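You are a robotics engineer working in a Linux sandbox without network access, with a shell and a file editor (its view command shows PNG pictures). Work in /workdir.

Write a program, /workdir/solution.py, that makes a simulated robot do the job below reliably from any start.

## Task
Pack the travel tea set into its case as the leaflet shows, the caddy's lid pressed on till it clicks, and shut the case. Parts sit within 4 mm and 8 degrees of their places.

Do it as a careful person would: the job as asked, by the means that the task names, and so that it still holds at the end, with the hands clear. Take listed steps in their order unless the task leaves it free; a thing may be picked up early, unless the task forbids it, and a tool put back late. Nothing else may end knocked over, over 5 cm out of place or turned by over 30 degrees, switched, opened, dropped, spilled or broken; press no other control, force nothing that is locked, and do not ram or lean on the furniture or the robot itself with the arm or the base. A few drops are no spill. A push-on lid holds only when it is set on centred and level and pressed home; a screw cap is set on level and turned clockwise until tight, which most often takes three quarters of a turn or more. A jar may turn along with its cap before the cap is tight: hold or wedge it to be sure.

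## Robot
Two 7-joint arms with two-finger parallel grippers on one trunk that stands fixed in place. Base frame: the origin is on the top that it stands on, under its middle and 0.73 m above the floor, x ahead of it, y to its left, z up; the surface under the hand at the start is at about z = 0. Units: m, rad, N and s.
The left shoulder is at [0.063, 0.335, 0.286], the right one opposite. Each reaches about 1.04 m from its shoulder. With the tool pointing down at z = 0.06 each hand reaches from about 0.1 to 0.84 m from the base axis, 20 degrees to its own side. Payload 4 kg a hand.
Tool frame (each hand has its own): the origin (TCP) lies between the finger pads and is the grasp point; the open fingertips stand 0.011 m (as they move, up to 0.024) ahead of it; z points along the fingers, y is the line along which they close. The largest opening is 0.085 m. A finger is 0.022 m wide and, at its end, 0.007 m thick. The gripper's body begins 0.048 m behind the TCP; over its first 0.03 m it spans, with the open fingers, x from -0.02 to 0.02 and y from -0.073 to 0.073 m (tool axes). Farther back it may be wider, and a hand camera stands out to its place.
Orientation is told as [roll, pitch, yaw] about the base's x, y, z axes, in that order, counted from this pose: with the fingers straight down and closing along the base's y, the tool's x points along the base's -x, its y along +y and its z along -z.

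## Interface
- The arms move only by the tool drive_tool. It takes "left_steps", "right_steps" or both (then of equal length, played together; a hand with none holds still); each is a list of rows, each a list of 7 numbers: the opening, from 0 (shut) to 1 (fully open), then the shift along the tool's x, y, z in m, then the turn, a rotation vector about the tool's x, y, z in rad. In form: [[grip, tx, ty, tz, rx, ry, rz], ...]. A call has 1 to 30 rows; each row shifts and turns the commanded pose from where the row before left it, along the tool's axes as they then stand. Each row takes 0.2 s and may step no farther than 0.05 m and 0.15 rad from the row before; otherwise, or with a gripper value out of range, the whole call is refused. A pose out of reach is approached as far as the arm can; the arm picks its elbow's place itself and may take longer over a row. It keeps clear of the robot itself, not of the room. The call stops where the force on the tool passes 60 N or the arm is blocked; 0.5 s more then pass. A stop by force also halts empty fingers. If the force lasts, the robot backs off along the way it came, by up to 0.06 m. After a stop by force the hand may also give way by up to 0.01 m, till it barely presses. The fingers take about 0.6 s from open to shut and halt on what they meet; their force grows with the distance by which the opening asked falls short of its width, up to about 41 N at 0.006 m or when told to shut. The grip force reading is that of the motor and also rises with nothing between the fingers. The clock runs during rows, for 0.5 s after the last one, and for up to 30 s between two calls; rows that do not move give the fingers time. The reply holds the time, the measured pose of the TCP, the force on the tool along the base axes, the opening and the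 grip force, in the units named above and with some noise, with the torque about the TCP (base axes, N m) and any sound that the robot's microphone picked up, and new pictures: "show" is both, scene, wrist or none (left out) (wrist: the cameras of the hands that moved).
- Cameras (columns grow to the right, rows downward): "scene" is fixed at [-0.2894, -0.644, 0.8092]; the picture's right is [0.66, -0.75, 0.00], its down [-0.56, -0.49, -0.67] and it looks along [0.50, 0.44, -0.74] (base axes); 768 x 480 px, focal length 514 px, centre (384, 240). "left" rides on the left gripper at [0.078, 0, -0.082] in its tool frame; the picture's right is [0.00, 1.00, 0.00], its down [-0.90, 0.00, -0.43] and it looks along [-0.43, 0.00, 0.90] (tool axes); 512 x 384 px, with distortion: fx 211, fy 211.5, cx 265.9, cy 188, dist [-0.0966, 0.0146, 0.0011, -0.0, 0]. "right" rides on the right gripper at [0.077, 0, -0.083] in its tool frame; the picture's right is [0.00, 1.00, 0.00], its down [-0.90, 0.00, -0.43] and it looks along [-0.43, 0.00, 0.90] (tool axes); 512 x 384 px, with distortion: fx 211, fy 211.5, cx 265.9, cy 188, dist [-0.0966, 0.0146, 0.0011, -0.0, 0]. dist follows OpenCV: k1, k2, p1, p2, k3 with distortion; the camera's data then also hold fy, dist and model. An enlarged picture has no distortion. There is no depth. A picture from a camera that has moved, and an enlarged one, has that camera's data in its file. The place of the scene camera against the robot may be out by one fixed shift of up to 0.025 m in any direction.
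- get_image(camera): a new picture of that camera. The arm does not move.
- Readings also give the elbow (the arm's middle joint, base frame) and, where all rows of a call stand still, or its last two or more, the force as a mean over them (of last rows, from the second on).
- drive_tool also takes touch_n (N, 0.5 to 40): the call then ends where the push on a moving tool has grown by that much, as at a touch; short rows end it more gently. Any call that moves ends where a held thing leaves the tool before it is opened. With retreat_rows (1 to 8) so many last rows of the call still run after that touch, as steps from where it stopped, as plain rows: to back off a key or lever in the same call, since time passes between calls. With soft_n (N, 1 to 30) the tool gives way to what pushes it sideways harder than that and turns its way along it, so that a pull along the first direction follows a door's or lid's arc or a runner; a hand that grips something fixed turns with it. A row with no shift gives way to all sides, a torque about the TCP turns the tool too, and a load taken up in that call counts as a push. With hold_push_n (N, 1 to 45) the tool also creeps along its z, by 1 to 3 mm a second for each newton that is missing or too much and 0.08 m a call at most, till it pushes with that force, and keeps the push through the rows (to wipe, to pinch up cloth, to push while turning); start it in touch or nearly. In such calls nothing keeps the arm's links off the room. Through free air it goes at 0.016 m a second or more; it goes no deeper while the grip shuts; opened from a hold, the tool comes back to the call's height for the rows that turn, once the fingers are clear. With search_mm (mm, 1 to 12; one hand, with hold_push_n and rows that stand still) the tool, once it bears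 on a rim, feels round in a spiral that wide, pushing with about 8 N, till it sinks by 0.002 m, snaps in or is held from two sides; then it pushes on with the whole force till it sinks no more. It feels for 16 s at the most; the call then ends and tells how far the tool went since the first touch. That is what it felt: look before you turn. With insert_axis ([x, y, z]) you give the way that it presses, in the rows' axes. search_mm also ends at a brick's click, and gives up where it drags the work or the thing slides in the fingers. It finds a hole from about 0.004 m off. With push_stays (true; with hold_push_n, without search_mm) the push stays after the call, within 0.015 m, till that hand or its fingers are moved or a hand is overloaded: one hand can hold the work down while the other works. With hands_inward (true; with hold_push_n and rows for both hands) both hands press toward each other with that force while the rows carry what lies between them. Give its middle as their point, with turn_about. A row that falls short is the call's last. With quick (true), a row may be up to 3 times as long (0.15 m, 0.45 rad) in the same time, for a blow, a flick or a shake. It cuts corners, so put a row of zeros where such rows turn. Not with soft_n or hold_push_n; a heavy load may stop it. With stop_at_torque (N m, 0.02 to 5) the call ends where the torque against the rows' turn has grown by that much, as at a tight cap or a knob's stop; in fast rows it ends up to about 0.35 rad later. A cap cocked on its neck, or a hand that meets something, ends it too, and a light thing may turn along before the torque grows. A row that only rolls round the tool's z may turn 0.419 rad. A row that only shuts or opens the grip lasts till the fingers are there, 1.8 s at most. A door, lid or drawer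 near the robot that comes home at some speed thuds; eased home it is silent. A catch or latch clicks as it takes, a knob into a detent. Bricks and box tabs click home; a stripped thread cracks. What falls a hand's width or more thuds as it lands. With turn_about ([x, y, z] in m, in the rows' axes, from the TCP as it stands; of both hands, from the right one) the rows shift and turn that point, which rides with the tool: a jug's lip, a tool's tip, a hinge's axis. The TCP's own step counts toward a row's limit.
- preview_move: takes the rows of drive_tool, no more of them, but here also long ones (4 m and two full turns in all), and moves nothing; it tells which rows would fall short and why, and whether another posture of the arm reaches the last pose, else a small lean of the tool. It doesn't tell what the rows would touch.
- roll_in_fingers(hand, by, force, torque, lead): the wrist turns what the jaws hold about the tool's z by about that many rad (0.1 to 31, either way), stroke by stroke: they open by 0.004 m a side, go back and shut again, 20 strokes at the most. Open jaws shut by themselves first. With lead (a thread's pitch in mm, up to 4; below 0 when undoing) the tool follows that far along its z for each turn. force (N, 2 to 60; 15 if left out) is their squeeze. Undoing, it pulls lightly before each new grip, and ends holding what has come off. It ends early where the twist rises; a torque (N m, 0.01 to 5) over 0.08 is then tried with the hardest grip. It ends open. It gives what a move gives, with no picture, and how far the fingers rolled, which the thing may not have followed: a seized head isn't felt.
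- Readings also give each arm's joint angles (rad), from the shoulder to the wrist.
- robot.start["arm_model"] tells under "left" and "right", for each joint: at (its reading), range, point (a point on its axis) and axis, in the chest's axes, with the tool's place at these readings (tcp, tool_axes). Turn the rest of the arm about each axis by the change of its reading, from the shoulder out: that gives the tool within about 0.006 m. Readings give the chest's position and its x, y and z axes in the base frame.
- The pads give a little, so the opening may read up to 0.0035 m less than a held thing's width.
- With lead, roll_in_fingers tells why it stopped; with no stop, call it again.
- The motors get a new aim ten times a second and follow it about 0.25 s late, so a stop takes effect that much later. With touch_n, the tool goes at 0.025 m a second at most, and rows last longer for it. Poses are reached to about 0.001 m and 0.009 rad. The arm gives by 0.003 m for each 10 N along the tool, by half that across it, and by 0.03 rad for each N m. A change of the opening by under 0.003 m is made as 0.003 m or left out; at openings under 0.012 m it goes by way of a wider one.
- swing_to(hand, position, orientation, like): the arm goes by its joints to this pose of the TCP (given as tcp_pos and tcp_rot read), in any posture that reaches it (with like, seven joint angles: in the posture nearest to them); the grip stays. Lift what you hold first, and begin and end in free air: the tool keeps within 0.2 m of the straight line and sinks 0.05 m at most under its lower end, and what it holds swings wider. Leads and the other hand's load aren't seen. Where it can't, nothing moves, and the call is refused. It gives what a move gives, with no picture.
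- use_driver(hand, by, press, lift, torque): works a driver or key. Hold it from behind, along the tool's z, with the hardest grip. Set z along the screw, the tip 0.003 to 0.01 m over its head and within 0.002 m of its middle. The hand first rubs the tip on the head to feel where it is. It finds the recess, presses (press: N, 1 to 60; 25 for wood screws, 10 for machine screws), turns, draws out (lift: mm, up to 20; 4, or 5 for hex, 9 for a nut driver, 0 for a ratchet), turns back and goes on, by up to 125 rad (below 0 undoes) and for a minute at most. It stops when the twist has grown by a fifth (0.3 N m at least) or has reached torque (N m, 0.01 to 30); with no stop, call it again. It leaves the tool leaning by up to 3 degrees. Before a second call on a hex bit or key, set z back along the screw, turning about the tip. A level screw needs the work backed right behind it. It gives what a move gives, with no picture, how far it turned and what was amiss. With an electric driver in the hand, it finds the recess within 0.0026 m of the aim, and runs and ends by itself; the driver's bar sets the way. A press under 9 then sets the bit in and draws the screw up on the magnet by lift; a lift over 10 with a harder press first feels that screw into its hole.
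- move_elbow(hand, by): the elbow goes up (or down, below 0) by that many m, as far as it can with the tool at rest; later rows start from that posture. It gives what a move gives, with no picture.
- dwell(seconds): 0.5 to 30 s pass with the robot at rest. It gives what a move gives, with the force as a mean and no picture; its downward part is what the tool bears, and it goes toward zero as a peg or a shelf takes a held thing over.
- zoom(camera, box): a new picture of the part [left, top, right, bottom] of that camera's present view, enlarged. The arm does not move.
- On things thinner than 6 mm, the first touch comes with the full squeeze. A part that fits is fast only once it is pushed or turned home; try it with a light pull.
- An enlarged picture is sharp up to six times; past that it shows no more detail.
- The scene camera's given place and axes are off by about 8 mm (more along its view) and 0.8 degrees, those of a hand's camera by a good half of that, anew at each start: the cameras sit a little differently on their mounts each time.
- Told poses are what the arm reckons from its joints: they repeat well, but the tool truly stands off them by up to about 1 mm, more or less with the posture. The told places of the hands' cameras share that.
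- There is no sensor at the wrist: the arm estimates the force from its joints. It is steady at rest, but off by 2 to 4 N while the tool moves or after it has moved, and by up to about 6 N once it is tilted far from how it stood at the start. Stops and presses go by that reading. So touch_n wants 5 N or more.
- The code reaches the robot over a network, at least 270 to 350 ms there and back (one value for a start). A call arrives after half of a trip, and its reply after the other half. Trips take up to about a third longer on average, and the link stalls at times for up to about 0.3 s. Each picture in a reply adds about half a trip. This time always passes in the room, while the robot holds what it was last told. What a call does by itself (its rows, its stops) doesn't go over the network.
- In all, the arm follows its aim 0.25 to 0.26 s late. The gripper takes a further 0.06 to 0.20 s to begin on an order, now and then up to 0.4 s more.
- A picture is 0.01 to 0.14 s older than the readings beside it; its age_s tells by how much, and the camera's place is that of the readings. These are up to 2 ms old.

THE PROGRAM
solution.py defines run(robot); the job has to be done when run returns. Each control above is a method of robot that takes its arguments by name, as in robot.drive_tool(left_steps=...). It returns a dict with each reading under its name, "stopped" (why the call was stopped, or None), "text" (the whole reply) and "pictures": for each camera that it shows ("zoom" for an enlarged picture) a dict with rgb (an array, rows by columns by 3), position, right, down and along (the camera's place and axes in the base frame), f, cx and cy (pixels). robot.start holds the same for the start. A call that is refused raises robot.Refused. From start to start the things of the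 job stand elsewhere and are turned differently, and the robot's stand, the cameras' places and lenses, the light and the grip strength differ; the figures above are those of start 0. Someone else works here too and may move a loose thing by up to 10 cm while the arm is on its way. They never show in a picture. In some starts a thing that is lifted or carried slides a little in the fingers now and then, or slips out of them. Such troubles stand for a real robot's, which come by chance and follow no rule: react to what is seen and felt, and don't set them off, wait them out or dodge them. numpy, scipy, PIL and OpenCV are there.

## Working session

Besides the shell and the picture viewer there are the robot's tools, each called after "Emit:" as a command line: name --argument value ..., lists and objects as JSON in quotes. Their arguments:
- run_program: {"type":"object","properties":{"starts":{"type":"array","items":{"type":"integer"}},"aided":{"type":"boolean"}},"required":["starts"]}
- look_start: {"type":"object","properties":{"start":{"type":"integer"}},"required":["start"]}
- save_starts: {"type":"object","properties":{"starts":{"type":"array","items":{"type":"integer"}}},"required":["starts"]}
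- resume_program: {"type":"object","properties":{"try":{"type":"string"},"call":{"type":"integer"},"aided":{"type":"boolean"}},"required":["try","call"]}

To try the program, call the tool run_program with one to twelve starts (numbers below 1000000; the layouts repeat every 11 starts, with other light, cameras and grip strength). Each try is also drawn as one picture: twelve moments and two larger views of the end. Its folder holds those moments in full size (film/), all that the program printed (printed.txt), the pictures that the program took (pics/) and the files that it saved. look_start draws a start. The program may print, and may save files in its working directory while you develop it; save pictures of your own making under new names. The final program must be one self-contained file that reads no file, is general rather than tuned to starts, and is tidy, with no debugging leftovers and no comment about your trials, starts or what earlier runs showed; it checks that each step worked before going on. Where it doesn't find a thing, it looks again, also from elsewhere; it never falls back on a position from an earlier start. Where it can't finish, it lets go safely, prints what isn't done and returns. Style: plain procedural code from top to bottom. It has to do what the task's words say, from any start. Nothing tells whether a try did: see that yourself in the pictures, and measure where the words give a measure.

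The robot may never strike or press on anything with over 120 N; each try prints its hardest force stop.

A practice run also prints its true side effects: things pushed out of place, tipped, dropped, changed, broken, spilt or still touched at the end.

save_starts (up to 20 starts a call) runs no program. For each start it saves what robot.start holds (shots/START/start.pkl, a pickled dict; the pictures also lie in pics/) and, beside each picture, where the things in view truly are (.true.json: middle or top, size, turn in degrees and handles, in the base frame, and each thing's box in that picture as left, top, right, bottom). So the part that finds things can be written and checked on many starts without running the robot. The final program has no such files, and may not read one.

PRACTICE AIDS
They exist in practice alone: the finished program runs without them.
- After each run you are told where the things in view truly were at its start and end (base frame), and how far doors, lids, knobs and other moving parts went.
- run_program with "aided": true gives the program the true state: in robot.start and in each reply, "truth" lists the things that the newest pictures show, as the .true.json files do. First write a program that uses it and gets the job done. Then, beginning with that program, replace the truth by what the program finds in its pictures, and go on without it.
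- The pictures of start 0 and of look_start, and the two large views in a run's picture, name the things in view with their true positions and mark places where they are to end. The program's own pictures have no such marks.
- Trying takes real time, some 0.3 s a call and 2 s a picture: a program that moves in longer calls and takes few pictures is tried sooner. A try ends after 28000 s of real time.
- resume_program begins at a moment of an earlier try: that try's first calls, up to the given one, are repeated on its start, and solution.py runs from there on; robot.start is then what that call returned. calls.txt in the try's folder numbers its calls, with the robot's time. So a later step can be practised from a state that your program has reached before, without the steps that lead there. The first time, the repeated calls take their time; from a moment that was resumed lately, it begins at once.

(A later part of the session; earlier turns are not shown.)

View /workdir/pics/a.png

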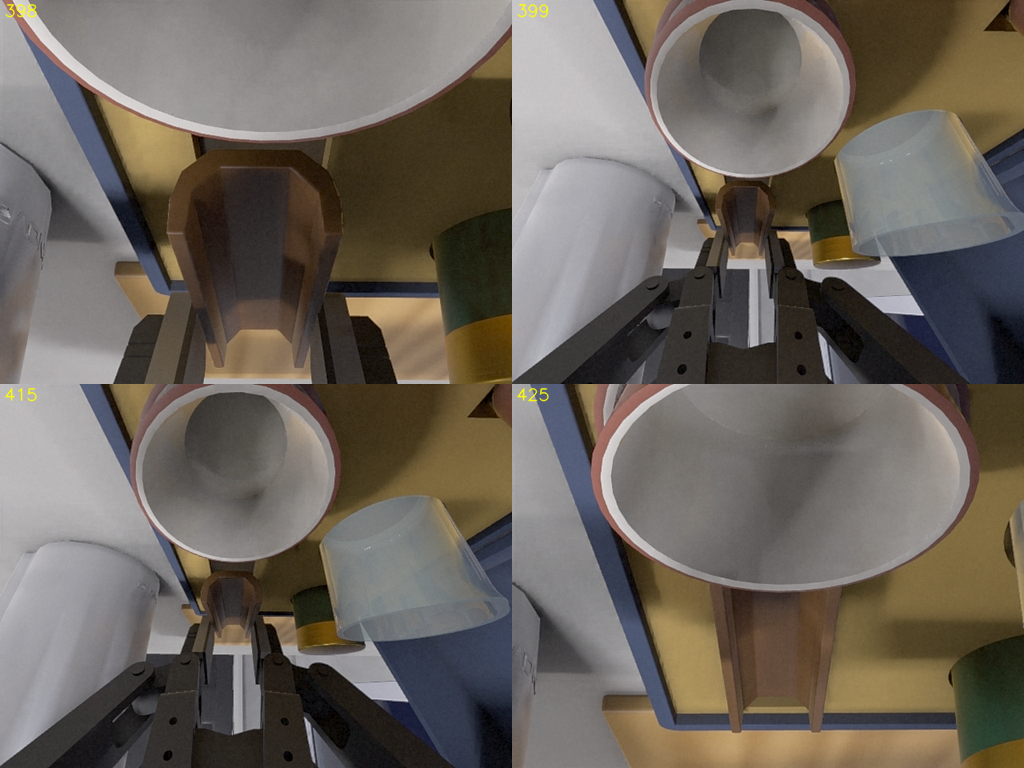

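```bash
cd /workdir/dev; ls; wc -l src/*.py; cat final.sh; cat build.sh
```

```text
base.py
build.sh
cal.pkl
cal0.py
cal1.py
cal2.py
cases.pkl
chk.py
dev_drop.py
dev_fall.py
dev_flip.py
dev_log.py
dev_res.py
dev_run1.py
dev_run2.py
dev_x1.py
dev_x2.py
e1.py
ed.py
final.sh
final_028.py
geo.py
jh.py
lay.json
layouts.json
lens.pkl
lib.py
pv.py
res.sh
side.py
src
src_020
src_023
src_027
src_028pre
stack.py
t.py
t10.py
t11.py
t12.py
t13.py
t14.py
t15.py
t16.py
t2.py
t20.py
t21.py
t22.py
t23.py
t24.py
t3.py
t30.py
t31.py
t32.py
t33.py
t34.py
t35.py
t36.py
t4.py
t40.py
t41.py
t42.py
t43.py
t5.py
t6.py
t7.py
t8.py
t9.py
tcal.py
tcol.py
tdiag.py
tdiag2.py
tf.py
tf.sh
tf2.py
tfall.py
tfit.py
tid.py
tinv.py
tplan.py
tshape.py
tsweep.py
util.py
xlib.py
   165 src/10_basics.py
   200 src/20_room.py
   245 src/30_plan.py
   213 src/40_shapes.py
   140 src/50_vision.py
   219 src/55_detect.py
   205 src/60_robot.py
   246 src/70_survey.py
   416 src/80_pack.py
   144 src/85_shut.py
  2193 total
#!/bin/bash
# the clean build: no dev lines
cd /workdir/dev
cat src/*.py | grep -v '# dev$' > /workdir/solution.py
python - <<'P'
import ast,builtins,re
s=open('/workdir/solution.py').read();t=ast.parse(s);print(s.count('\n'),'lines')
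top={n.name for n in t.body if isinstance(n,ast.FunctionDef)}|{x.id for n in t.body if isinstance(n,ast.Assign) for g in n.targets for x in ast.walk(g) if isinstance(x,ast.Name)}
top|={a.asname or a.name for n in t.body if isinstance(n,(ast.Import,ast.ImportFrom)) for a in n.names}
used={x.id for x in ast.walk(t) if isinstance(x,ast.Name) and isinstance(x.ctx,ast.Load)}
print('unused top',top-used-{'run'})
for f in t.body:
    if isinstance(f,ast.FunctionDef):
        st={x.id for x in ast.walk(f) if isinstance(x,ast.Name) and isinstance(x.ctx,ast.Store)}|{a.arg for x in ast.walk(f) if isinstance(x,ast.arguments) for a in x.args+[v for v in (x.vararg,x.kwarg) if v]}|{x.name for x in ast.walk(f) if isinstance(x,(ast.FunctionDef,ast.ExceptHandler)) and x is not f and x.name}
        ld={x.id for x in ast.walk(f) if isinstance(x,ast.Name) and isinstance(x.ctx,ast.Load)}
        if st-ld-{'_'}: print(f.name,'unused',st-ld-{'_'})
        if ld-st-top-set(dir(builtins)): print(f.name,'undefined',ld-st-top-set(dir(builtins)))
        if st&top: print(f.name,'shadows',st&top)
for m in re.finditer(r'\n(\n*)(def |@lru|# ------)',s):
    prev=s[:m.start()].split('\n')[-1]
    if len(m.group(1))!=2 and not prev.startswith(('@','# ----')): print('blank lines',s[:m.end()].count('\n')+1)
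P
#!/bin/bash
# usage: build.sh [dev files...]  -> solution.py
cd /workdir/dev
cat src/*.py "$@" > /workdir/solution.py
python - <<'P'
import ast
s=open('/workdir/solution.py').read().replace('@@LAY@@',open('/workdir/dev/lay.json').read());ast.parse(s);open('/workdir/solution.py','w').write(s);print(s.count('\n'),'lines')
P
```

```bash
cd /workdir/dev; cat src/80_pack.py
```

```text
# ---------------------------------------------------------------- packing

def forget(part):
    """Strikes a part off the known ones; if it is missed, it is looked for near where it was."""
    state['parts'] = [other for other in state['parts'] if other is not part]
    state['missed'] = (origin(part['pose']), part['fallen'])


def measure(part, pictures, spreads, widths=(7, 3, 1)):
    """Refines a standing part's pose. Returns False, leaving it as it was, if the pictures don't show it there."""
    kind, T = part['kind'], part['pose']
    T, score, _ = fit(kind, pictures, T, spreads, scenery(part) + held_solids(), widths, T @ middle_of(kind))
    note('measure', kind, pictures, T, part['pose'], score, _)  # dev
    if score > 0.5:
        part['pose'] = T
    return score > 0.5


def measure_case(pictures, leeway):
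    """Refines the case's pose as the working hand sees it. Returns False, leaving it as it was, if the
    pictures don't show it within that leeway."""
    pictures = pictures + [look(around('case', state['case'], 10))]
    case, score, _ = fit('case', pictures, levelled(state['case']), (4, 4, 1, 0.003, 0.003, 0.02),
                         scenery('case') + held_solids())
    note('case', 'case', pictures, case, state['case'], score, _)  # dev
    found = score > 0.55 and apart(case, state['case'])[0] < leeway
    if found:
        shift_case(case)
    return found


def view_case():
    """Takes the working hand to where it has a good view of the case."""
    if not any(travel(T) for T in case_views((230, 330), (330, 550))[:6]):
        raise RuntimeError('there is no view of the case')


def survey_case():
    """Measures the case from where the working hand has a good view of it."""
    view_case()
    if not measure_case([], 20):
        state['astray'] = True
        raise RuntimeError('the case is not where it was')


def measure_load(picture):
    """Refines how the held part sits between the fingers. Returns False if the picture doesn't tell."""
    load, tool = state['load'], tool_pose()
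    kind = load['kind']
    pads = tool @ shift(Z, fingertip(width_of(load)) - 6)

    def tried(T):
        return fit(kind, [picture], T, (3, 0.5, 3, 0.03, 0.1, 0.06), [], (7, 3, 1, 1), pads)[:2]

    T, score = tried(tool @ load['pose'])
    slides = pose(np.transpose(every((-7, 0, 7), [0], (-4, 5)))[:, None], np.outer((-0.6, -0.3, 0, 0.3, 0.6), Y))
    starts = pads @ slides.reshape(-1, 4, 4) @ inv(pads) @ tool @ load['pose']
    T, score = max([(T, score + 0.04)] + [tried(start) for start in starts], key=lambda result: result[1])
    if KINDS[kind]['same'] == 1:
        T, score = tried(turn_spout(kind, picture, T, [], 45))
    note('load', kind, [picture], T, tool @ load['pose'], score, 1)  # dev
    if score > 0.45:
        load['pose'] = inv(tool) @ T
    return score > 0.45


def seat_of(number):
    """Where the step's part is to stand, and how far it goes in below the rim."""
    _, spot, rim, host = STEPS[number]
    seat = state['case'] @ pose(spot)
    if host is not None:
        seat = pose((origin(state['packed'][host]['pose']) - origin(seat)) * [1, 1, 0]) @ seat
    return seat, rim - spot[2]


def nearest_turn(kind, T, like):
    """T, turned in a way that leaves the part the same, as near as may be to the other pose."""
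    if KINDS[kind]['same'] == 0:
        return T @ about(Z, yaw_of(inv(T) @ like))
    turns = T @ same_turns(kind)
    return turns[np.argmin(apart(turns, like)[1])]


def true_seat(number, part):
    """The step's seat in the case, turned as much like the part as its shape allows."""
    return nearest_turn(part['kind'], state['case'] @ pose(STEPS[number][1]), part['pose'])


def is_seated(number, part):
    """Whether the part stands in the step's seat. The caddy's lid may ride high until it has been
    pressed; a scoop with one end on the foam shows that by its slope better than by its height."""
    kind = part['kind']
    off = inv(true_seat(number, part) @ middle_of(kind)) @ part['pose'] @ middle_of(kind)
    shifts, turns = (3.5, 0.12) if kind != 'scoop' else ((3.5, 3.5, 7), (0.2, 0.055, 0.12))
    if norm(origin(off)) < 30: print('SEATED', kind, np.round(origin(off), 1), np.round(np.degrees(turn_of(off)), 1))  # dev
    leeway = 2.5 if kind == 'caddy lid' and not part.get('pressed') else 1
    return max(norm(origin(off) / shifts), norm(turn_of(off) / turns)) < leeway


def look_again(part):
    """Measures a loose part anew from close by. Returns whether it stands much as it was thought to."""
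    kind, before = part['kind'], part['pose']
    picture = look(around(kind, before, 22))
    rating, _, T = recognise(picture, [kind], centre_of(kind, before), part['fallen'], part)[0]
    note('again', kind, [picture], nearest_turn(kind, T, before), before, rating, 1)  # dev
    if rating < 0.45:
        forget(part)
        raise RuntimeError(f'the {kind} is not where it was')
    part['pose'] = nearest_turn(kind, T, before)
    distance, angle = apart(part['pose'], before)
    return distance < 8 and angle < 0.12


def grasp(part, hold):
    """Takes the part from where the hand stands backed off from it, and lifts it."""
    kind, tool, width = part['kind'], part['pose'] @ hold, width_of(part)
    glide(backed_off(tool, 35))
    met = glide(tool, 5., touch_n=10)
    if (met or not measure(part, [look(around(kind, part['pose'], 10))], (1.5, 1.5, 1.5, 0.03, 0.03, 0.03), (3, 1))
            or not (0.65 * width if part['fallen'] else width - 4) < set_grip(0) < width + 4):
        set_grip(width + WIDE)
        glide(backed_off(tool), 5.)
        forget(part)
        raise RuntimeError(f'the {kind} could not be gripped')
    forget(part)
    seen, spot = inv(tool_pose()) @ part['pose'], origin(part['pose'])
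    state['load'] = {'kind': kind, 'pose': shift(Y, -(seen @ hold)[1, 3]) @ seen, 'by edge': by_edge(part)}
    in_case = ground(spot[None])[0] > BOARD_TOP
    if not in_case and upset_of(part['pose']) < 0.03:
        state['plain'][tuple(spot)] = spot
    clear = shift(Z, 4 + 30 * in_case) @ tool
    glide(clear, 4.)
    travel(lifted(clear))


def fetch(number):
    """Picks up a part for this step by the hold that best suits its seat, else by one that serves to set it aside.
    After hitches the choice is shuffled somewhat, so that what failed isn't simply done again."""
    kind, (seat, depth) = STEPS[number][0], seat_of(number)
    loose = [part for part in state['parts'] if part['kind'] == kind and not part['packed']]
    loose = [part for part in loose if part['fallen']] or loose
    if is_seated(number, loose[0]):
        loose[0]['packed'], state['packed'][number] = True, loose[0]
        survey_case()
        return check_seated(number)
    ways = [(*way, part) for part in loose for way in best_holds(part, seat, depth)]
    if not any(way[0] < 14 for way in ways):
        ways += [(cost + 12, *way, part) for part in loose for cost, *way in best_holds(part, None, 0)]
    ways.sort(key=lambda way: way[0] + state['dice'].uniform(0, 8) * max(state['hitches'] - 1, 0))
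    for _, hand, hold, part in ways[:12]:
        take_hand(hand)
        set_grip(width_of(part) + WIDE)
        print('FETCH', kind, hand, round(_, 1), round(np.degrees(tilt_of(part['pose'] @ hold))), round(np.degrees(upset_of(hold @ FINGERS_DOWN))))  # dev
        if travel(backed_off(part['pose'] @ hold)):
            if (look_again(part) and not is_seated(number, part)
                    and np.isfinite(pick_cost(hand, part, (part['pose'] @ hold)[None])[0])):
                grasp(part, hold)
            return
    forget(loose[0])
    raise RuntimeError(f'there is no way to take the {kind}')


def hover(seats, depth):
    """Carries the held part to above the best of these seats; returns that seat's number, or None."""
    load, hand = state['load'], state['hand']
    tools = seats @ inv(load['pose'])
    costs = seat_cost(hand, load, tools, depth)[0] + 0.2 * detour(hand, tools)
    for best in np.argsort(costs)[:4]:
        if np.isfinite(costs[best]) and travel(shift(Z, depth + 16) @ tools[best]):
            return best
    return None


def let_go():
    """Opens the fingers, backs off, and returns the part as it was left."""
    load, tool = state['load'], aim()
    place = tool_pose() @ load['pose']
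    part = dict(kind=load['kind'], pose=place, packed=False, fallen=upset_of(place) > 0.3)
    state['parts'].append(part)
    state['load'] = None
    set_grip(width_of(load) + LOOSE)
    glide(backed_off(tool, 20), 5.)
    glide(backed_off(tool))
    return part


def steady(place):
    """Brings the held part down to the place in short steps. Returns the shift that makes up for the
    arm's mean error."""
    load, errors = state['load'], []
    for height in (9, 6, 3, 0):
        step = shift(Z, height) @ place
        glide(step @ inv(load['pose']), 5.)
        errors.append(origin(tool_pose() @ load['pose']) - origin(step))
    return pose(-np.mean(errors, axis=0))


def way_in(seat, depth, drop):
    """The held part's poses from over its seat down to where it is let go. A snug one dips one side
    in, draws that side against the rim and then levels out."""
    load, hand = state['load'], state['hand']
    if load['kind'] not in SNUG:
        return shift(Z, np.array([depth + 2.5, drop + 0.5])) @ seat
    (reach, over), ways = SNUG[load['kind']], []
    heights = np.maximum(depth + np.array([5, 0.6, 0.2, -3.3, -5.5, -depth]), drop + 0.5)
    for side in (1, -1):
        axis = side * unit((seat @ inv(load['pose']))[:3, 1] * [1, 1, 0])
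        aside = over * np.outer([1.4, 1.4, -1, -0.8, 0, 0], np.cross(axis, Z))
        dips = np.outer([1, 1, 1, 0.5, 0, 0], axis) * 3.1 / reach
        places = pose(origin(seat) + np.outer(heights, Z) + aside, dips) @ pose(turn=turn_of(seat))
        balls = gripper_balls(width_of(load))
        costs = strain(*room(hand, places[:3] @ inv(load['pose']), balls[balls[:, 2] < -10], solids_for(hand)), 1.5)
        ways.append((costs.max(), places))
    cost, places = min(ways, key=lambda way: way[0])
    return places if np.isfinite(cost) else shift(Z, heights) @ seat


def lower(seat, depth):
    """Lowers the held part into its seat. Returns False, with the part lifted again, if it catches."""
    load = state['load']
    tool = seat @ inv(load['pose'])
    drop = seat_cost(state['hand'], load, tool[None], depth)[1][0]
    if drop > 10:
        return False
    state['sounds'] = ''
    places = way_in(seat, depth, drop)
    tools = steady(shift(Z, seat[2, 3] + depth + 5 - places[0, 2, 3]) @ places[0]) @ places @ inv(load['pose'])
    glide(tools[0])
    path = between(tools, *((1., 0.012) if load['kind'] in SNUG else (2.5, 0.012)))
    for _ in range(3):
        met = drive(path[np.argmin(apart(path, aim())[0]):][1 - len(path):], touch_n=12)
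        height = (tool_pose() @ load['pose'])[2, 3] - seat[2, 3]
        print('LOWER #%d' % _calls[0], load['kind'], 'drop', drop, 'left', round(height - drop, 1), bool(met), np.round(origin(tool_pose()) - origin(tool), 1), reading('wrist_force'))  # dev
        if height < (max(drop + 1.4, 2.5) if load['kind'] == 'scoop' else drop + 3.5):
            return True
        if height > depth - 1.5 or not met:
            break
        glide(shift(Z, 2) @ aim())
    glide(shift(Z, depth + 16 - height) @ aim(), 5.)
    glide(shift(Z, depth + 16) @ tool)
    return False


def clicked():
    return 'snap' in state['sounds'] or 'click' in state['sounds']


def press(spot):
    """Presses down on the spot with shut fingertips, ever harder, till something clicks home."""
    hand, balls = state['hand'], gripper_balls(0)
    yaw, lean = every(np.radians(np.arange(0, 360, 15)), np.radians(np.arange(-32, 33, 8)))
    tips = np.c_[-9 * np.sign(lean), 0 * lean, fingertip(0) + 0 * lean]
    tools = pose(spot) @ about(Z, yaw) @ about(Y, lean) @ FINGERS_DOWN @ pose(-tips)
    above = shift(Z, 22) @ tools
    costs = strain(*room(hand, shift(Z, 9) @ tools, balls[balls[:, 2] < -10], solids_for(hand)), 10)
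    costs += strain(*room(hand, above, balls, solids_for(hand)), 8) + 10 * np.abs(lean) + 0.2 * detour(hand, above)
    set_grip(0)
    for best in np.argsort(costs)[:4]:
        if np.isfinite(costs[best]) and travel(above[best]):
            rest = reading('wrist_force')[2]
            glide(shift(Z, -10) @ tools[best], 2., touch_n=6)
            for _ in range(20):
                print('PRESS', np.round(origin(tool_pose()) - origin(tools[best]), 1), reading('wrist_force'), state['sounds'])  # dev
                if clicked() or reading('wrist_force')[2] - rest > 53 or glide(shift(Z, -1.5) @ aim(), 1.):
                    break
            glide(shift(Z, 25) @ above[best], 6.)
            return
    raise RuntimeError('there is no way to press from above')


def unpack(number):
    """Counts a step as still to do, and its part as lying loose."""
    state['packed'].pop(number).update(packed=False, fallen=True)


def measure_in_seat(number, part, picture):
    """Measures a part that is expected in the step's seat. Returns whether the picture shows it there or close by."""
    part['pose'] = true_seat(number, part)
    seen = measure(part, [picture], (1.5, 1.5, 2, 0.03, 0.03, 0.05))
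    part['pose'] = turn_spout(part['kind'], picture, part['pose'], scenery(part))
    return seen


def check_seated(number):
    """Makes sure from a picture that the step's part stands in its seat; in doubt, from a better view as well."""
    part, pictures = state['packed'][number], []
    for in_doubt in (False, True):
        if in_doubt:
            survey_case()
        pictures.append(look(around(part['kind'], true_seat(number, part), 30)))
        seen = any(measure_in_seat(number, part, picture) for picture in pictures)
        if seen and is_seated(number, part):
            return
    unpack(number)
    if not seen:
        forget(part)
    raise RuntimeError(f"the {part['kind']} does not seem to sit in its place")


def find_on_host(number):
    """Looks whether a lost part has landed on its host, where a search can hardly tell the two apart."""
    kind, _, _, host = STEPS[number]
    if host is not None and kind in missing() and state['missed'][1]:
        survey_case()
        part = dict(kind=kind, pose=seat_of(number)[0], packed=False, fallen=True)
        picture = look(around(kind, part['pose'], 30))
        if (measure_in_seat(number, part, picture) and is_seated(number, part)
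                and colour_score(kind, picture, colour_maps(picture), part['pose']) > 0.5):
            state['parts'].append(part)


def deliver(number):
    """Puts the held part into its seat; one that can't get there as it is held is set aside."""
    load, host, surveyed = state['load'], state['packed'].get(STEPS[number][3]), False
    kind = load['kind']
    for _ in range(4):
        seat, depth = seat_of(number)
        best = hover(seat @ same_turns(kind), depth)
        if best is None:
            break
        turn = same_turns(kind)[best]
        close = look(np.vstack([around(kind, T, 12) for T in (seat @ turn, tool_pose() @ load['pose'])]))
        if not measure_load(close):
            break
        if measure_case([close], 3) or surveyed:
            if host:
                host['pose'] = true_seat(STEPS[number][3], host)
                measure(host, [close], (0.8, 0.8, 0.1, 0.003, 0.003, 0.04), (3, 1, 1))
            seat = seat_of(number)[0] @ turn
            if np.dot(apart(aim() @ load['pose'], shift(Z, depth + 16) @ seat), (1 / 8, 1 / 0.12)) > 1:
                continue
            if lower(seat, depth):
                state['packed'][number] = let_go()
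                state['packed'][number].update(pose=seat, packed=True)
                return check_seated(number)
        if not surveyed:
            survey_case()
            surveyed = True
    state['hitches'] += 1
    set_aside(number)


def free_spots(near):
    """Plain spots between the known things, well apart, the roomy ones near that point first."""
    things = [shoulder(hand) for hand in SIDE] + [origin(state['case'])] + state['stood']
    hull = cv2.convexHull(np.float32([thing[:2] for thing in things]))
    spots = np.array([spot for spot in state['plain'].values()
                      if cv2.pointPolygonTest(hull, spot[:2].tolist(), True) > -10]).reshape(-1, 3)
    gaps, chosen = clearance((spots + 22 * Z)[:, None], 0., scenery(), 60.), []
    for k in np.argsort(norm(spots - near, axis=1) - 15 * gaps):
        if gaps[k] > 30 and all(norm(spots[k] - other) > 70 for other in chosen):
            chosen.append(spots[k])
    return chosen


def resting_poses(tilt):
    """Poses over the origin at which the held part would rest at that tilt with the jaws level, by headings."""
    kind, jaws = state['load']['kind'], state['load']['pose'][1]
    tilts, headings = every([tilt, -tilt] if 0 < tilt < np.pi else [tilt], np.arange(24) * np.pi / 12)
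    return resting(kind, about(Z, headings) @ about(Y, tilts) @ about(Z, np.arctan2(jaws[0], jaws[1])))


def resting_places(tilt, seat, depth):
    """Free places for the held part at that tilt, first those from which it is best taken to the seat."""
    load, poses, found = state['load'], resting_poses(tilt), []
    groups = np.arange(len(poses)).reshape(-1, 4 if tilt or KINDS[load['kind']]['same'] else 24)
    for spot in free_spots(origin(tool_pose() + seat) / 2):
        places = pose(spot) @ poses
        costs = seat_cost(state['hand'], load, places @ inv(load['pose']), 8, 2.5)[0]
        gaps = [clearance(part_balls(load['kind'], place)[:, :3], 0., scenery()) for place in places]
        costs += strain(np.array(gaps) - 5, 1, 3)
        for k in [group[np.argmin(costs[group])] for group in groups if np.isfinite(costs[group]).any()]:
            ways = best_holds(dict(kind=load['kind'], pose=places[k]), seat, depth)
            found.append((costs[k] + (ways[0][0] if ways else 1000), places[k]))
        if len(found) >= 24 or any(cost < 8 + 3 * tilt for cost, _ in found):
            break
    return sorted(found, key=lambda way: way[0])


def set_down(tool):
    """Lowers the hand to where the held part rests, or till it touches, and lets go."""
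    glide(tool, 3., touch_n=7)
    let_go()


def set_aside(number):
    """Leaves the held part, as nearly upright as its hold allows, where it can be taken by a better hold."""
    load, (seat, depth) = state['load'], seat_of(number)
    measure_load(look(around(load['kind'], tool_pose() @ load['pose'], 15)))
    for tilt in np.radians(KINDS[load['kind']]['rests']):
        for _, place in resting_places(tilt, seat, depth)[:5]:
            if hover(place[None], 8) is not None:
                print('ASIDE', round(_, 1), origin(place), np.degrees(tilt), np.degrees(tilt_of(aim())))  # dev
                measure_load(look(around(load['kind'], tool_pose() @ load['pose'], 15)))
                place = nearest_turn(load['kind'], place, tool_pose() @ load['pose'])
                return set_down(place @ inv(load['pose']))
    raise RuntimeError(f"there is no free place for the {load['kind']}")


def press_caddy_lid(number):
    """Presses the caddy's lid on till it clicks; a cocked one is pressed on its high side."""
    lid = state['packed'][number]
    for _ in range(3):
        if not clicked():
            top = lid['pose'] @ shift(Z, 16)
            downhill = top[:3, 2] * [1, 1, 0]
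            press(origin(top) - 12 * unit(downhill) * (norm(downhill) > 0.07))
            check_seated(number)
    lid['pressed'] = True
    if not is_seated(number, lid):
        unpack(number)
        raise RuntimeError("the caddy's lid does not go home")
    if not clicked():
        print("The caddy's lid looks home after the hardest press, but no click was heard.")
```

```bash
cd /workdir/dev; cat src/20_room.py src/30_plan.py
```

```text
# ---------------------------------------------------------------- the arms and what stands in their way

def other_hand(hand):
    return 'left' if hand == 'right' else 'right'


def shoulder(hand):
    return np.array([60., 330. * SIDE[hand], 286.])


def posture(hand, T):
    """Joint angles, elbow, wrist and slack to the nearest limit (below 0: out of reach), elbow up."""
    upper, fore = 420., 315.
    wrist = origin(T) - 309.5 * T[..., :3, 2]
    arm = wrist - shoulder(hand)
    reach = norm(arm, axis=-1)
    span = np.clip(reach, 110, upper + fore - 1)
    heading = np.arctan2(arm[..., 1], arm[..., 0])
    rise = np.arcsin(arm[..., 2] / reach) + np.arccos((upper ** 2 + span ** 2 - fore ** 2) / (2 * upper * span))
    out = unit(arm * [1, 1, 0])
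    elbow = shoulder(hand) + upper * (np.cos(rise)[..., None] * out + np.sin(rise)[..., None] * Z)
    forearm, across, fingers = unit(wrist - elbow), np.cross(Z, out), T[..., :3, 2]
    hinge = unit(np.cross(forearm, fingers))
    roll = np.arctan2(dot(np.cross(across, hinge), forearm), dot(across, hinge))
    bend = np.arccos(np.clip(dot(forearm, fingers), -1, 1))
    spin = np.arctan2(dot(np.cross(-hinge, T[..., :3, 1]), fingers), dot(-hinge, T[..., :3, 1]))
    fold = np.arccos((span ** 2 - upper ** 2 - fore ** 2) / (2 * upper * fore))
    side = SIDE[hand]
    joints = np.stack([-side * heading, np.pi / 2 - rise, 0 * rise, fold, side * roll, bend, side * spin], -1)
    slack = np.min([(reach - 252) / 100, (718 - reach) / 100, 2.6 - np.abs(heading), 2.5 - np.abs(roll),
                    2 * (bend - 0.25), 2 * (1.97 - bend), 2.85 - np.abs(spin)], axis=0)
    return joints, elbow, wrist, slack


def high_pose(hand, heading, radius=380.):
    """Fingers down, above everything on the table, with the camera away from the shoulder."""
    foot = pose(shoulder(hand) * [1, 1, 0]) @ about(Z, heading)
    return foot @ pose((radius, 0, 380), np.pi * Z) @ FINGERS_DOWN


def rest_pose(hand):
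    return high_pose(hand, SIDE[hand] * 1.0)


def fingertip(opening):
    """How far the fingertips stand ahead of the tool's origin."""
    return np.sqrt(57.5 ** 2 - (opening / 2 - 5.5) ** 2) - 33


def gripper_balls(opening):
    """The gripper with its cameras and wrist as balls (x, y, z, radius) in the tool's frame."""
    tip, half = fingertip(opening), opening / 2
    finger = [(x, half + 3.5, tip - back, 3.5) for x in (-7.5, 0, 7.5) for back in (3.5, 11, 19, 27, 35)]
    finger += [(0, half + 7.5, tip - back, 7) for back in (14, 24, 34)]
    finger += [(x, half + 6, tip - 47, 7.5) for x in (-12, 0, 12)]
    finger += [(0, half + 16, tip - 51, 15), (0, 29 + 0.66 * half, -56, 17),
               (0, 47 + 0.26 * half, -78, 19), (0, 23, -67, 20), (0, 23, -88, 20), (59, 28, -152, 24)]
    middle = [(0, 0, -67, 20), (-37, 0, -98, 18), (-37, 0, -110, 18), (76, 0, -96, 22), (87, 0, -103, 23),
              (55, 0, -115, 20), (59, 0, -152, 24), (0, 0, -265, 50), (0, 0, -310, 58)]
    middle += [(0, 0, -back, 40) for back in (118, 150, 185, 220)]
    return np.vstack([finger, np.array(finger) * [1, -1, 1, 1], middle])


def part_balls(kind, T):
    """Points all over a part that stands at T, as balls of no size."""
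    points = []
    for length, width, bottom, top, corner, *ahead in KINDS[kind]['blocks']:
        x, y, z = every(*[np.linspace(a, b, int((b - a) / 16) + 2)
                          for a, b in ((-length, length), (-width, width), (bottom, top))])
        flat = np.c_[x, y]
        core = np.clip(flat, [corner - length, corner - width], [length - corner, width - corner])
        flat = core + unit(flat - core) * np.minimum(norm(flat - core, axis=1, keepdims=True), corner)
        outside = (np.abs(x) == length) | (np.abs(y) == width) | (z == bottom)
        points.append(np.c_[flat + [sum(ahead), 0], z][outside])
    points = placed(T, np.vstack(points))
    return np.c_[points, np.zeros(len(points))]


def arm_balls(hand, T, balls):
    """Middles and radii, in the base frame, of the tool's balls and of more along the arm."""
    _, elbow, wrist, _ = posture(hand, T)
    links = [wrist + share * (elbow - wrist) for share in (0.25, 0.5, 0.75)]
    links += [elbow + share * (shoulder(hand) - elbow) for share in (0, 0.2, 0.4)]
    middles = np.concatenate([placed(T, balls[:, :3]), np.stack(links, -2)], -2)
    return middles, np.r_[balls[:, 3], 55, 55, 55, 70, 60, 55]


def block(T, length, width, bottom, top, corner=0, ahead=0, holes=()):
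    """An upright box in the frame T, with rounded corners: a cylinder where they meet. Its holes are blocks too."""
    middle = T @ pose((ahead, 0, (bottom + top) / 2))
    half = np.array([length, width, (top - bottom) / 2])
    return inv(middle), half, corner, holes, origin(middle), np.abs(middle[:3, :3]) @ half


def gap(points, solid):
    """The distance of points from a block, below 0 inside it."""
    to_block, half, corner, holes = solid[:4]
    x, y, z = (np.abs(placed(to_block, points)) - half + [corner, corner, 0]).T
    flat = np.hypot(np.maximum(x, 0), np.maximum(y, 0)) + np.minimum(np.maximum(x, y), 0) - corner
    gaps = np.hypot(np.maximum(flat, 0), np.maximum(z, 0)) + np.minimum(np.maximum(flat, z), 0)
    for hole in holes:
        near = gaps < 8
        gaps[near] = np.maximum(gaps[near], -gap(points[near], hole))
    return gaps


def clearance(middles, radii, solids, enough=30.):
    """The least gap between the solids and the balls along the last axis, counted up to enough."""
    points = middles.reshape(-1, 3)
    radii = np.broadcast_to(radii, middles.shape[:-1]).ravel()
    least = np.full(len(points), enough)
    low = points[:, 2] - radii - enough
    for solid in solids:
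        middle, extent = solid[4:]
        near = np.flatnonzero(low < middle[2] + extent[2])
        for axis in (1, 0):
            near = near[np.abs(points[near, axis] - middle[axis]) < extent[axis] + radii[near] + enough]
        least[near] = np.minimum(least[near], gap(points[near], solid) - radii[near])
    return least.reshape(middles.shape[:-1]).min(-1)


def room(hand, T, balls, solids):
    """The clearance of the whole arm with its tool at T, and the slack of its joints."""
    slack = np.asarray(posture(hand, T)[3])
    gaps, near = np.full(slack.shape, -1.), (slack > -0.6) & (T[..., 2, 2] < -0.1)
    if near.any():
        middles, radii = arm_balls(hand, T[near], balls)
        over_boards = (middles[..., 2] - radii)[..., radii > 10].min(-1) - BOARD_TOP
        gaps[near] = np.minimum(clearance(middles, radii, solids), over_boards)
    return gaps, slack


def lid_frame(case, angle):
    """The frame in which the lid, opened by that angle, has the coordinates of the shut lid."""
    return case @ pose((0, 78, 30)) @ about(X, -angle) @ pose((0, -78, -30))


def part_solids(kind, T):
    return [block(T, *sizes) for sizes in KINDS[kind]['blocks']]


def lid_solids(case):
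    lid = lid_frame(case, state['lid'])
    hollow, tab = block(lid, 123, 70, -30, LID_TOP - 8), block(lid @ shift(Y, -85), 16, 8.5, 36, 40)
    return [block(lid, 130, 77, 30, LID_TOP + 2, holes=[hollow]), tab]


def case_solids():
    case = state['case']
    pockets = [block(case @ pose((x, y, 0)), radius, radius, 8, 90, radius) for x, y, radius in POCKETS]
    pockets += [block(case @ pose((*SLOT[:2], 0)), *SLOT[2:], 20, 90),
                block(case @ pose((-36, 26.4, 0)), 12, 4.5, 16, 90)]
    return ([block(case, 130, 77, 0, FOAM_TOP, holes=pockets)]
            + [block(case @ shift(Y, y), 130, 2.5, 0, 30) for y in (-74.5, 74.5)]
            + [block(case, 2.5, 77, 0, 30, 0, x) for x in (-127.5, 127.5)])


def stand_solids():
    """The camera pole with its foot, and the columns of both arms."""
    solids = [block(pose(), 85, 50, 0, 130, 45, -30), block(about(Y, -0.2), 35, 35, 0, 1200, 35)]
    for hand in SIDE:
        foot = pose(shoulder(hand) * [1, 1, 0])
        solids += [block(foot, 53, 53, 0, 150, 53), block(foot, 66, 66, 150, 340, 66)]
    return solids


def wall_solid():
    """The wall, which stands close behind the leaflet's prop and behind the case."""
    distance = WALL_AT_LEAST if state['leaflet'] is None else state['leaflet'][0, 3] + 222
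    if state['case'] is not None:
        corners = placed(state['case'], np.transpose(every((-130, 130), (-77, 77), [0])))
        distance = max(distance, corners[:, 0].max() + 60)
    return block(pose((distance + 150, 0, 0)), 150, 2000, -50, 2000)


def leaflet_solids():
    """The leaflet and the prop behind it."""
    if state['leaflet'] is None:
        return []
    return [block(state['leaflet'] @ about(X, -LEAFLET_LEAN) @ shift(Y, 30), 212, 32, 0, 300),
            block(state['leaflet'] @ shift(Y, 155), 212, 40, 0, 200)]


def scenery(*but):
    """All that stands on and by the table, but for the parts, 'case' or 'lid' that are named."""
    solids, but = stand_solids() + [wall_solid()] + leaflet_solids(), [b if isinstance(b, str) else id(b) for b in but]
    if state['case'] is not None:
        solids += ([] if 'case' in but else case_solids()) + ([] if 'lid' in but else lid_solids(state['case']))
    return solids + [solid for part in state['parts'] if id(part) not in but
                     for solid in part_solids(part['kind'], part['pose'])]


def solids_for(hand, but=None):
    """All that the hand must not touch: the scenery, the table and the other arm at rest."""
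    other = other_hand(hand)
    middles, radii = arm_balls(other, rest_pose(other), np.array([(0, 0, -90, 105), (0, 0, -260, 70)]))
    arm = [block(pose(middle), r + 15, r + 15, -r - 15, r + 15, r) for middle, r in zip(middles, radii)]
    return scenery(but) + arm + [block(pose(), 2000, 2000, -50, 3)]


# ---------------------------------------------------------------- planning

def strain(gaps, slack, least):
    """The cost of standing this near to things and to the joints' limits; endless if too near."""
    cost = (np.maximum(22 - gaps, 0) / 10) ** 2 + 8 * np.maximum(0.5 - slack, 0) ** 2 + 40 * np.maximum(0.1 - slack, 0)
    return np.where((gaps >= least) & (slack > 0), cost, np.inf)


def passable(hand, path, balls, solids, least):
    gaps, slack = room(hand, path, balls, solids)
    jumps = np.abs(np.diff(posture(hand, path)[0], axis=0)).max(axis=1)
    return (gaps >= least) & (slack > min(slack[0], slack[-1], 0) - 0.05) & np.r_[True, jumps < 0.5]


def lattice(hand, A, B, twist):
    """Poses on an arc round the shoulder from A to B, with copies moved sideways and upward."""
    centre = shoulder(hand) * [1, 1, 0]
    a, b = [complex(*(origin(T) - centre)[:2]) for T in (A, B)]
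    count = int(max(apart(A, B)[0] / 28, abs(twist) / 0.16, apart(A, B)[1] / 0.16)) + 3
    share = np.linspace(0, 1, count)
    headings = np.angle([a, b])
    spot = np.interp(share, [0, 1], np.abs([a, b])) * np.exp(1j * np.interp(share, [0, 1], headings))
    arc = about(Z, twist * share) @ about(turn_of(about(Z, -twist) @ B @ inv(A)), share) @ A
    arc[:, :3, 3] = centre + np.c_[spot.real, spot.imag, np.interp(share, [0, 1], [A[2, 3], B[2, 3]])]
    way = (b - a) * 1j if abs(b - a) > 30 else a
    sideways, up = every(np.arange(-6, 7) * 30., np.arange(12) * 28.)
    moves = pose(np.outer(sideways, unit(np.array([way.real, way.imag, 0]))) + np.outer(up, Z))
    return (moves @ arc[:, None]).reshape(count, 13, 12, 4, 4)


def cheapest_way(nodes, joints, cost, first, last):
    """The cheapest chain of neighbouring lattice nodes from the first to the last, or None."""
    number = np.arange(cost.size).reshape(cost.shape)
    starts, ends = [], []
    for step in zip(*every((0, 1), (-1, 0, 1), (-1, 0, 1))):
        source = tuple(slice(max(-s, 0), n - max(s, 0)) for s, n in zip(step, cost.shape))
        target = tuple(slice(max(s, 0), n - max(-s, 0)) for s, n in zip(step, cost.shape))
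        starts.append(number[source].ravel())
        ends.append(number[target].ravel())
    i, j, cost = np.concatenate(starts), np.concatenate(ends), cost.ravel()
    open_ = np.isfinite(cost[i] + cost[j]) & (np.abs(joints[i] - joints[j]).max(axis=1) < 0.8)
    i, j = i[open_], j[open_]
    weight = (norm(origin(nodes[i]) - origin(nodes[j]), axis=1) + 5) * (cost[i] + cost[j])
    total, before = dijkstra(csr_matrix((weight, (i, j)), (cost.size,) * 2), indices=first, return_predecessors=True)
    if not np.isfinite(total[last]):
        return None
    chain = [last]
    while chain[-1] != first:
        chain.append(before[chain[-1]])
    return chain[::-1]


def direct_route(hand, A, B, balls, solids):
    """A free path from A to B that keeps low and away from things, or None."""
    ends, cramp = np.min(room(hand, np.array([A, B]), balls, solids), axis=1)
    straight = between([A, B])
    if apart(A, B)[0] < 200 and passable(hand, straight, balls, solids, min(ends - 1, 15)).all():
        return straight
    change = posture(hand, B)[0] - posture(hand, A)[0]
    expected = -SIDE[hand] * (change[0] + change[6] + 0.4 * change[4])
    twists = yaw_of(B @ inv(A)) + 2 * np.pi * np.arange(-1, 2)
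    for twist in sorted(twists[np.abs(twists - expected) < 4], key=lambda t: abs(t - expected)):
        grid = lattice(hand, A, B, twist)
        nodes = grid.reshape(-1, 4, 4)
        joints = posture(hand, nodes)[0]
        gaps, slack = room(hand, nodes, balls, solids)
        cost = 1 + strain(gaps, slack - min(cramp - 0.03, 0), 4) + nodes[:, 2, 3] / 150
        first, last = np.ravel_multi_index(([0, len(grid) - 1], [6, 6], [0, 0]), grid.shape[:3])
        cost[[first, last]] = 1
        for _ in range(8):
            chain = cheapest_way(nodes, joints, cost.reshape(grid.shape[:3]), first, last)
            if chain is None:
                break
            path = between(nodes[chain])
            free = passable(hand, path, balls, solids, min(ends - 1, 4))
            if free.all():
                return path
            nearest = np.argmin(norm(origin(nodes[chain]) - origin(path[np.argmin(free)]), axis=1))
            cost[chain[int(np.clip(nearest, 1, len(chain) - 2))]] = np.inf
    return None


def route(hand, A, B, balls, solids):
    """A free path from A to B, if need be by way of a pose in free air, or None."""
    path = direct_route(hand, A, B, balls, solids)
    headings = [np.angle(complex(*(spot - shoulder(hand))[:2])) for spot in (origin(A + B) / 2, origin(A), origin(B))]
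    for stop in [high_pose(hand, heading) for heading in headings] + [backed_off(A), backed_off(B)]:
        if path is None and room(hand, stop, balls, solids)[0] > 10:
            legs = [direct_route(hand, A, stop, balls, solids), direct_route(hand, stop, B, balls, solids)]
            path = np.concatenate(legs) if all(leg is not None for leg in legs) else None
    return path


def by_edge(part):
    return part.get('by edge', part['kind'] == 'pot lid' and upset_of(part['pose']) > 1.6)


def width_of(part):
    return (EDGE_GRIP if by_edge(part) else KINDS[part['kind']])['width']


def lean_cost(tools):
    lean = upset_of(tools @ FINGERS_DOWN)
    return np.where(lean < 1.3, 2.5 * lean ** 2 + 0.75 * lean, np.inf)


def resting(kind, turns):
    """The poses at which a part that is turned so touches the level z = 0."""
    return shift(Z, -placed(turns, look_of(kind)[0][::3, 0])[..., 2].min(-1, initial=0)) @ turns


@lru_cache
def holds(kind, edge_grip):
    """Tool poses in a part's frame, one column for each side of the part; the cost of each; and the cost
    of setting the part down with it, as nearly upright as the table allows."""
    shape = EDGE_GRIP if edge_grip else KINDS[kind]
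    sides = np.radians([0, 180] if kind == 'scoop' else np.arange(0, 360, 15))
    rank, lean, side = every(range(len(shape['holds'])), np.radians(np.arange(-176, 177, 8)), sides)
    height, bite, along, roll = np.array(shape['holds'], float)[rank].T
    touch = np.c_[-5 * np.clip(1.15 * np.sin(2 * lean), -1, 1), 0 * lean, fingertip(shape['width']) - bite]
    tools = (pose(np.c_[along, 0 * along, height]) @ about(X, roll) @ about(Z, side) @ about(Y, lean)
             @ FINGERS_DOWN @ pose(-touch))
    cost = 0.1 * np.abs(along) + 20 * np.abs(roll) + 1.2 * (rank > 0) + 3 * np.abs(np.sin(side)) * (shape['same'] == 1)
    cost[(height < shape['holds'][0][0] / 2) & (np.abs(lean) < 1.2)] = np.inf
    own = [block(pose(), *sizes) for sizes in shape['blocks']]
    for opening, solids in ((shape['width'] + WIDE, own), (shape['width'], own[1:])):
        balls = gripper_balls(opening)
        cost[clearance(placed(tools, balls[:, :3]), balls[:, 3], solids) < 1.5] = np.inf
    balls, set_down_cost = gripper_balls(shape['width'] + LOOSE), np.inf
    for tilt, sign in product(np.radians(shape['rests']), (1, -1)):
        there = resting(kind, about(Y, sign * tilt) @ about(Z, -side)) @ tools
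        free = (placed(there, balls[:, :3])[..., 2] - balls[:, 3] > np.where(balls[:, 3] > 10, 8, 0)).all(-1)
        free &= upset_of(there @ FINGERS_DOWN) < 0.85
        set_down_cost = np.minimum(set_down_cost, np.where(free, 10 * tilt + lean_cost(there), np.inf))
    return tools.reshape(-1, len(sides), 4, 4), cost.reshape(-1, len(sides)), set_down_cost.reshape(-1, len(sides))


def backed_off(T, length=70.):
    return T @ shift(Z, -length)


def lifted(T):
    """Where a part that is gripped at T is taken first: up, and back from under any overhang."""
    return pose(-70 * T[..., :3, 2] * [1, 1, 0] + 35 * Z) @ T


def pick_cost(hand, part, tools):
    """The cost of reaching each tool pose with open fingers, gripping the part and lifting it."""
    wide, shut = gripper_balls(width_of(part) + WIDE), gripper_balls(width_of(part))
    others, cost = solids_for(hand, part), 0
    for T, balls, least in ((tools, wide, 2.5), (tools, shut, 2.5), (backed_off(tools, 35), wide, 2.5),
                            (backed_off(tools), wide, 6), (lifted(tools), shut, 6)):
        cost = cost + strain(*room(hand, T, balls, others), least) / 3
    return cost


def seat_cost(hand, part, tools, depth, spare=0.):
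    """The cost of lowering the part by depth to each tool pose with that much room to spare, and how
    far above the pose to let go."""
    loose, solids = gripper_balls(width_of(part) + LOOSE), solids_for(hand, part)
    tips, drop = loose[loose[:, 2] > loose[0, 2] - 16], np.full(tools.shape[:-2], 11.)
    for height in np.arange(10., -1, -1):
        free = clearance(placed(shift(Z, height) @ tools, tips[:, :3]), tips[:, 3], solids, 2.) >= 1.3
        drop = np.where(free & (drop == height + 1), height, drop)
    end, cost = shift(Z, drop) @ tools, np.where(drop < min(11, depth - 2), 0.5 * drop, np.inf)
    for T, least in ((end, 1.3), (shift(Z, depth / 2 + 8) @ tools, 2), (shift(Z, depth + 16) @ tools, 2.5 + spare),
                     (backed_off(end, 30), 2), (backed_off(end), 2.5 + spare)):
        cost = cost + strain(*room(hand, T, loose, solids), least) / 3
    return cost, drop


def same_turns(kind):
    count = KINDS[kind]['same'] or 24
    return about(Z, 2 * np.pi * np.arange(count) / count)


def where_finite(cost, rate, tools):
    """The rating of the tool poses whose cost is finite, else endless."""
    values, open_ = np.full(cost.shape, np.inf), np.isfinite(cost)
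    if open_.any():
        values[open_] = rate(tools[open_])
    return values


def best_holds(part, seat, depth):
    """(cost, hand, hold) for each way to take the part that also lets it reach the seat, or with no
    seat lets it be set down well, best first."""
    tools, own_cost, set_down_cost = holds(part['kind'], by_edge(part))
    sides, found = tools.shape[1], []
    own_cost = own_cost + lean_cost(part['pose'] @ tools) + (set_down_cost if seat is None else lean_cost(tools))
    for hand in SIDE:
        total = own_cost + where_finite(own_cost, lambda T: pick_cost(hand, part, T), part['pose'] @ tools)
        if seat is not None:
            useful = np.broadcast_to(total.min(1, keepdims=True), total.shape)
            there = where_finite(useful, lambda T: seat_cost(hand, part, T, depth, 2.5)[0], seat @ tools)
            spins = [posture(hand, T @ tools)[0][..., 6] for T in (part['pose'], seat)]
            total = total + np.min([np.roll(there, k, 1) + 0.2 * np.abs(np.roll(spins[1], k, 1) - spins[0])
                                    for k in range(0, sides, sides // len(same_turns(part['kind'])))], axis=0)
        total += 0.7 * (hand != state['hand'])
        found += [(total[index], hand, tools[index]) for index in zip(*np.nonzero(np.isfinite(total)))]
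    return sorted(found, key=lambda way: way[0])


def tab_pinch(case, angle, lean, skew, camera_side):
    """The tool pinching the lid's tab by its side edges; it leans to the front and is skewed sideways."""
    spot = origin(lid_frame(pose(), angle) @ pose((0, -91, 38)))
    return (case @ pose(spot) @ about(X, lean) @ about(Y, skew) @ about(Z, camera_side * np.pi / 2) @ FINGERS_DOWN
            @ pose((3.5 * camera_side, 0, 7.5 - fingertip(32))))


def lid_swings():
    """(cost, hand, tool poses) for each way to lead the lid down by its tab, best first."""
    case, found = state['case'], []
    angles = np.linspace(state['lid'], np.radians(3), 22)
    leans = np.radians(np.arange(-60, 76, 5))
    pinched, wide = gripper_balls(32), gripper_balls(44)
    for hand, skew, camera_side in product(SIDE, np.radians([0, 5, -5, 10, -10]), (1, -1)):
        solids = solids_for(hand, 'lid')
        tools = np.array([tab_pinch(case, angle, leans, skew, camera_side) for angle in angles])
        cost = strain(*room(hand, tools, wide, solids), 5)
        for k, angle in enumerate(angles):
            shell = [block(lid_frame(case, angle), 130, 77, 30, LID_TOP + 2)]
            cost[k, np.minimum(*[room(hand, tools[k], b, shell)[0] for b in (pinched, wide)]) < 1.2] = np.inf
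        cost[0] += strain(*room(hand, backed_off(tools[0]), wide, solids + lid_solids(case)), 6)
        joints = posture(hand, tools)[0]
        change = leans[:, None] - leans
        totals, came_from = [cost[0]], []
        for k in range(1, len(angles)):
            pivot = np.abs(change + angles[k] - angles[k - 1]) * (12 if angles[k] > 1.3 else 2)
            smooth = (np.abs(change) < 0.2) & (np.abs(joints[k][:, None] - joints[k - 1]).max(-1) < 0.8)
            step = np.where(smooth, totals[-1] + pivot, np.inf)
            if not np.isfinite(step.min(1) + cost[k]).any():
                break
            totals.append(step.min(1) + cost[k])
            came_from.append(step.argmin(1))
        chain = [int(np.argmin(totals[-1]))]
        for sources in came_from[::-1]:
            chain.insert(0, sources[chain[0]])
        last = angles[len(chain) - 1]
        if last < 0.8:
            total = totals[-1].min() + 300 * last + 60 * abs(skew)
            found.append((total, hand, tools[np.arange(len(chain)), chain]))
    return sorted(found, key=lambda way: way[0])
```

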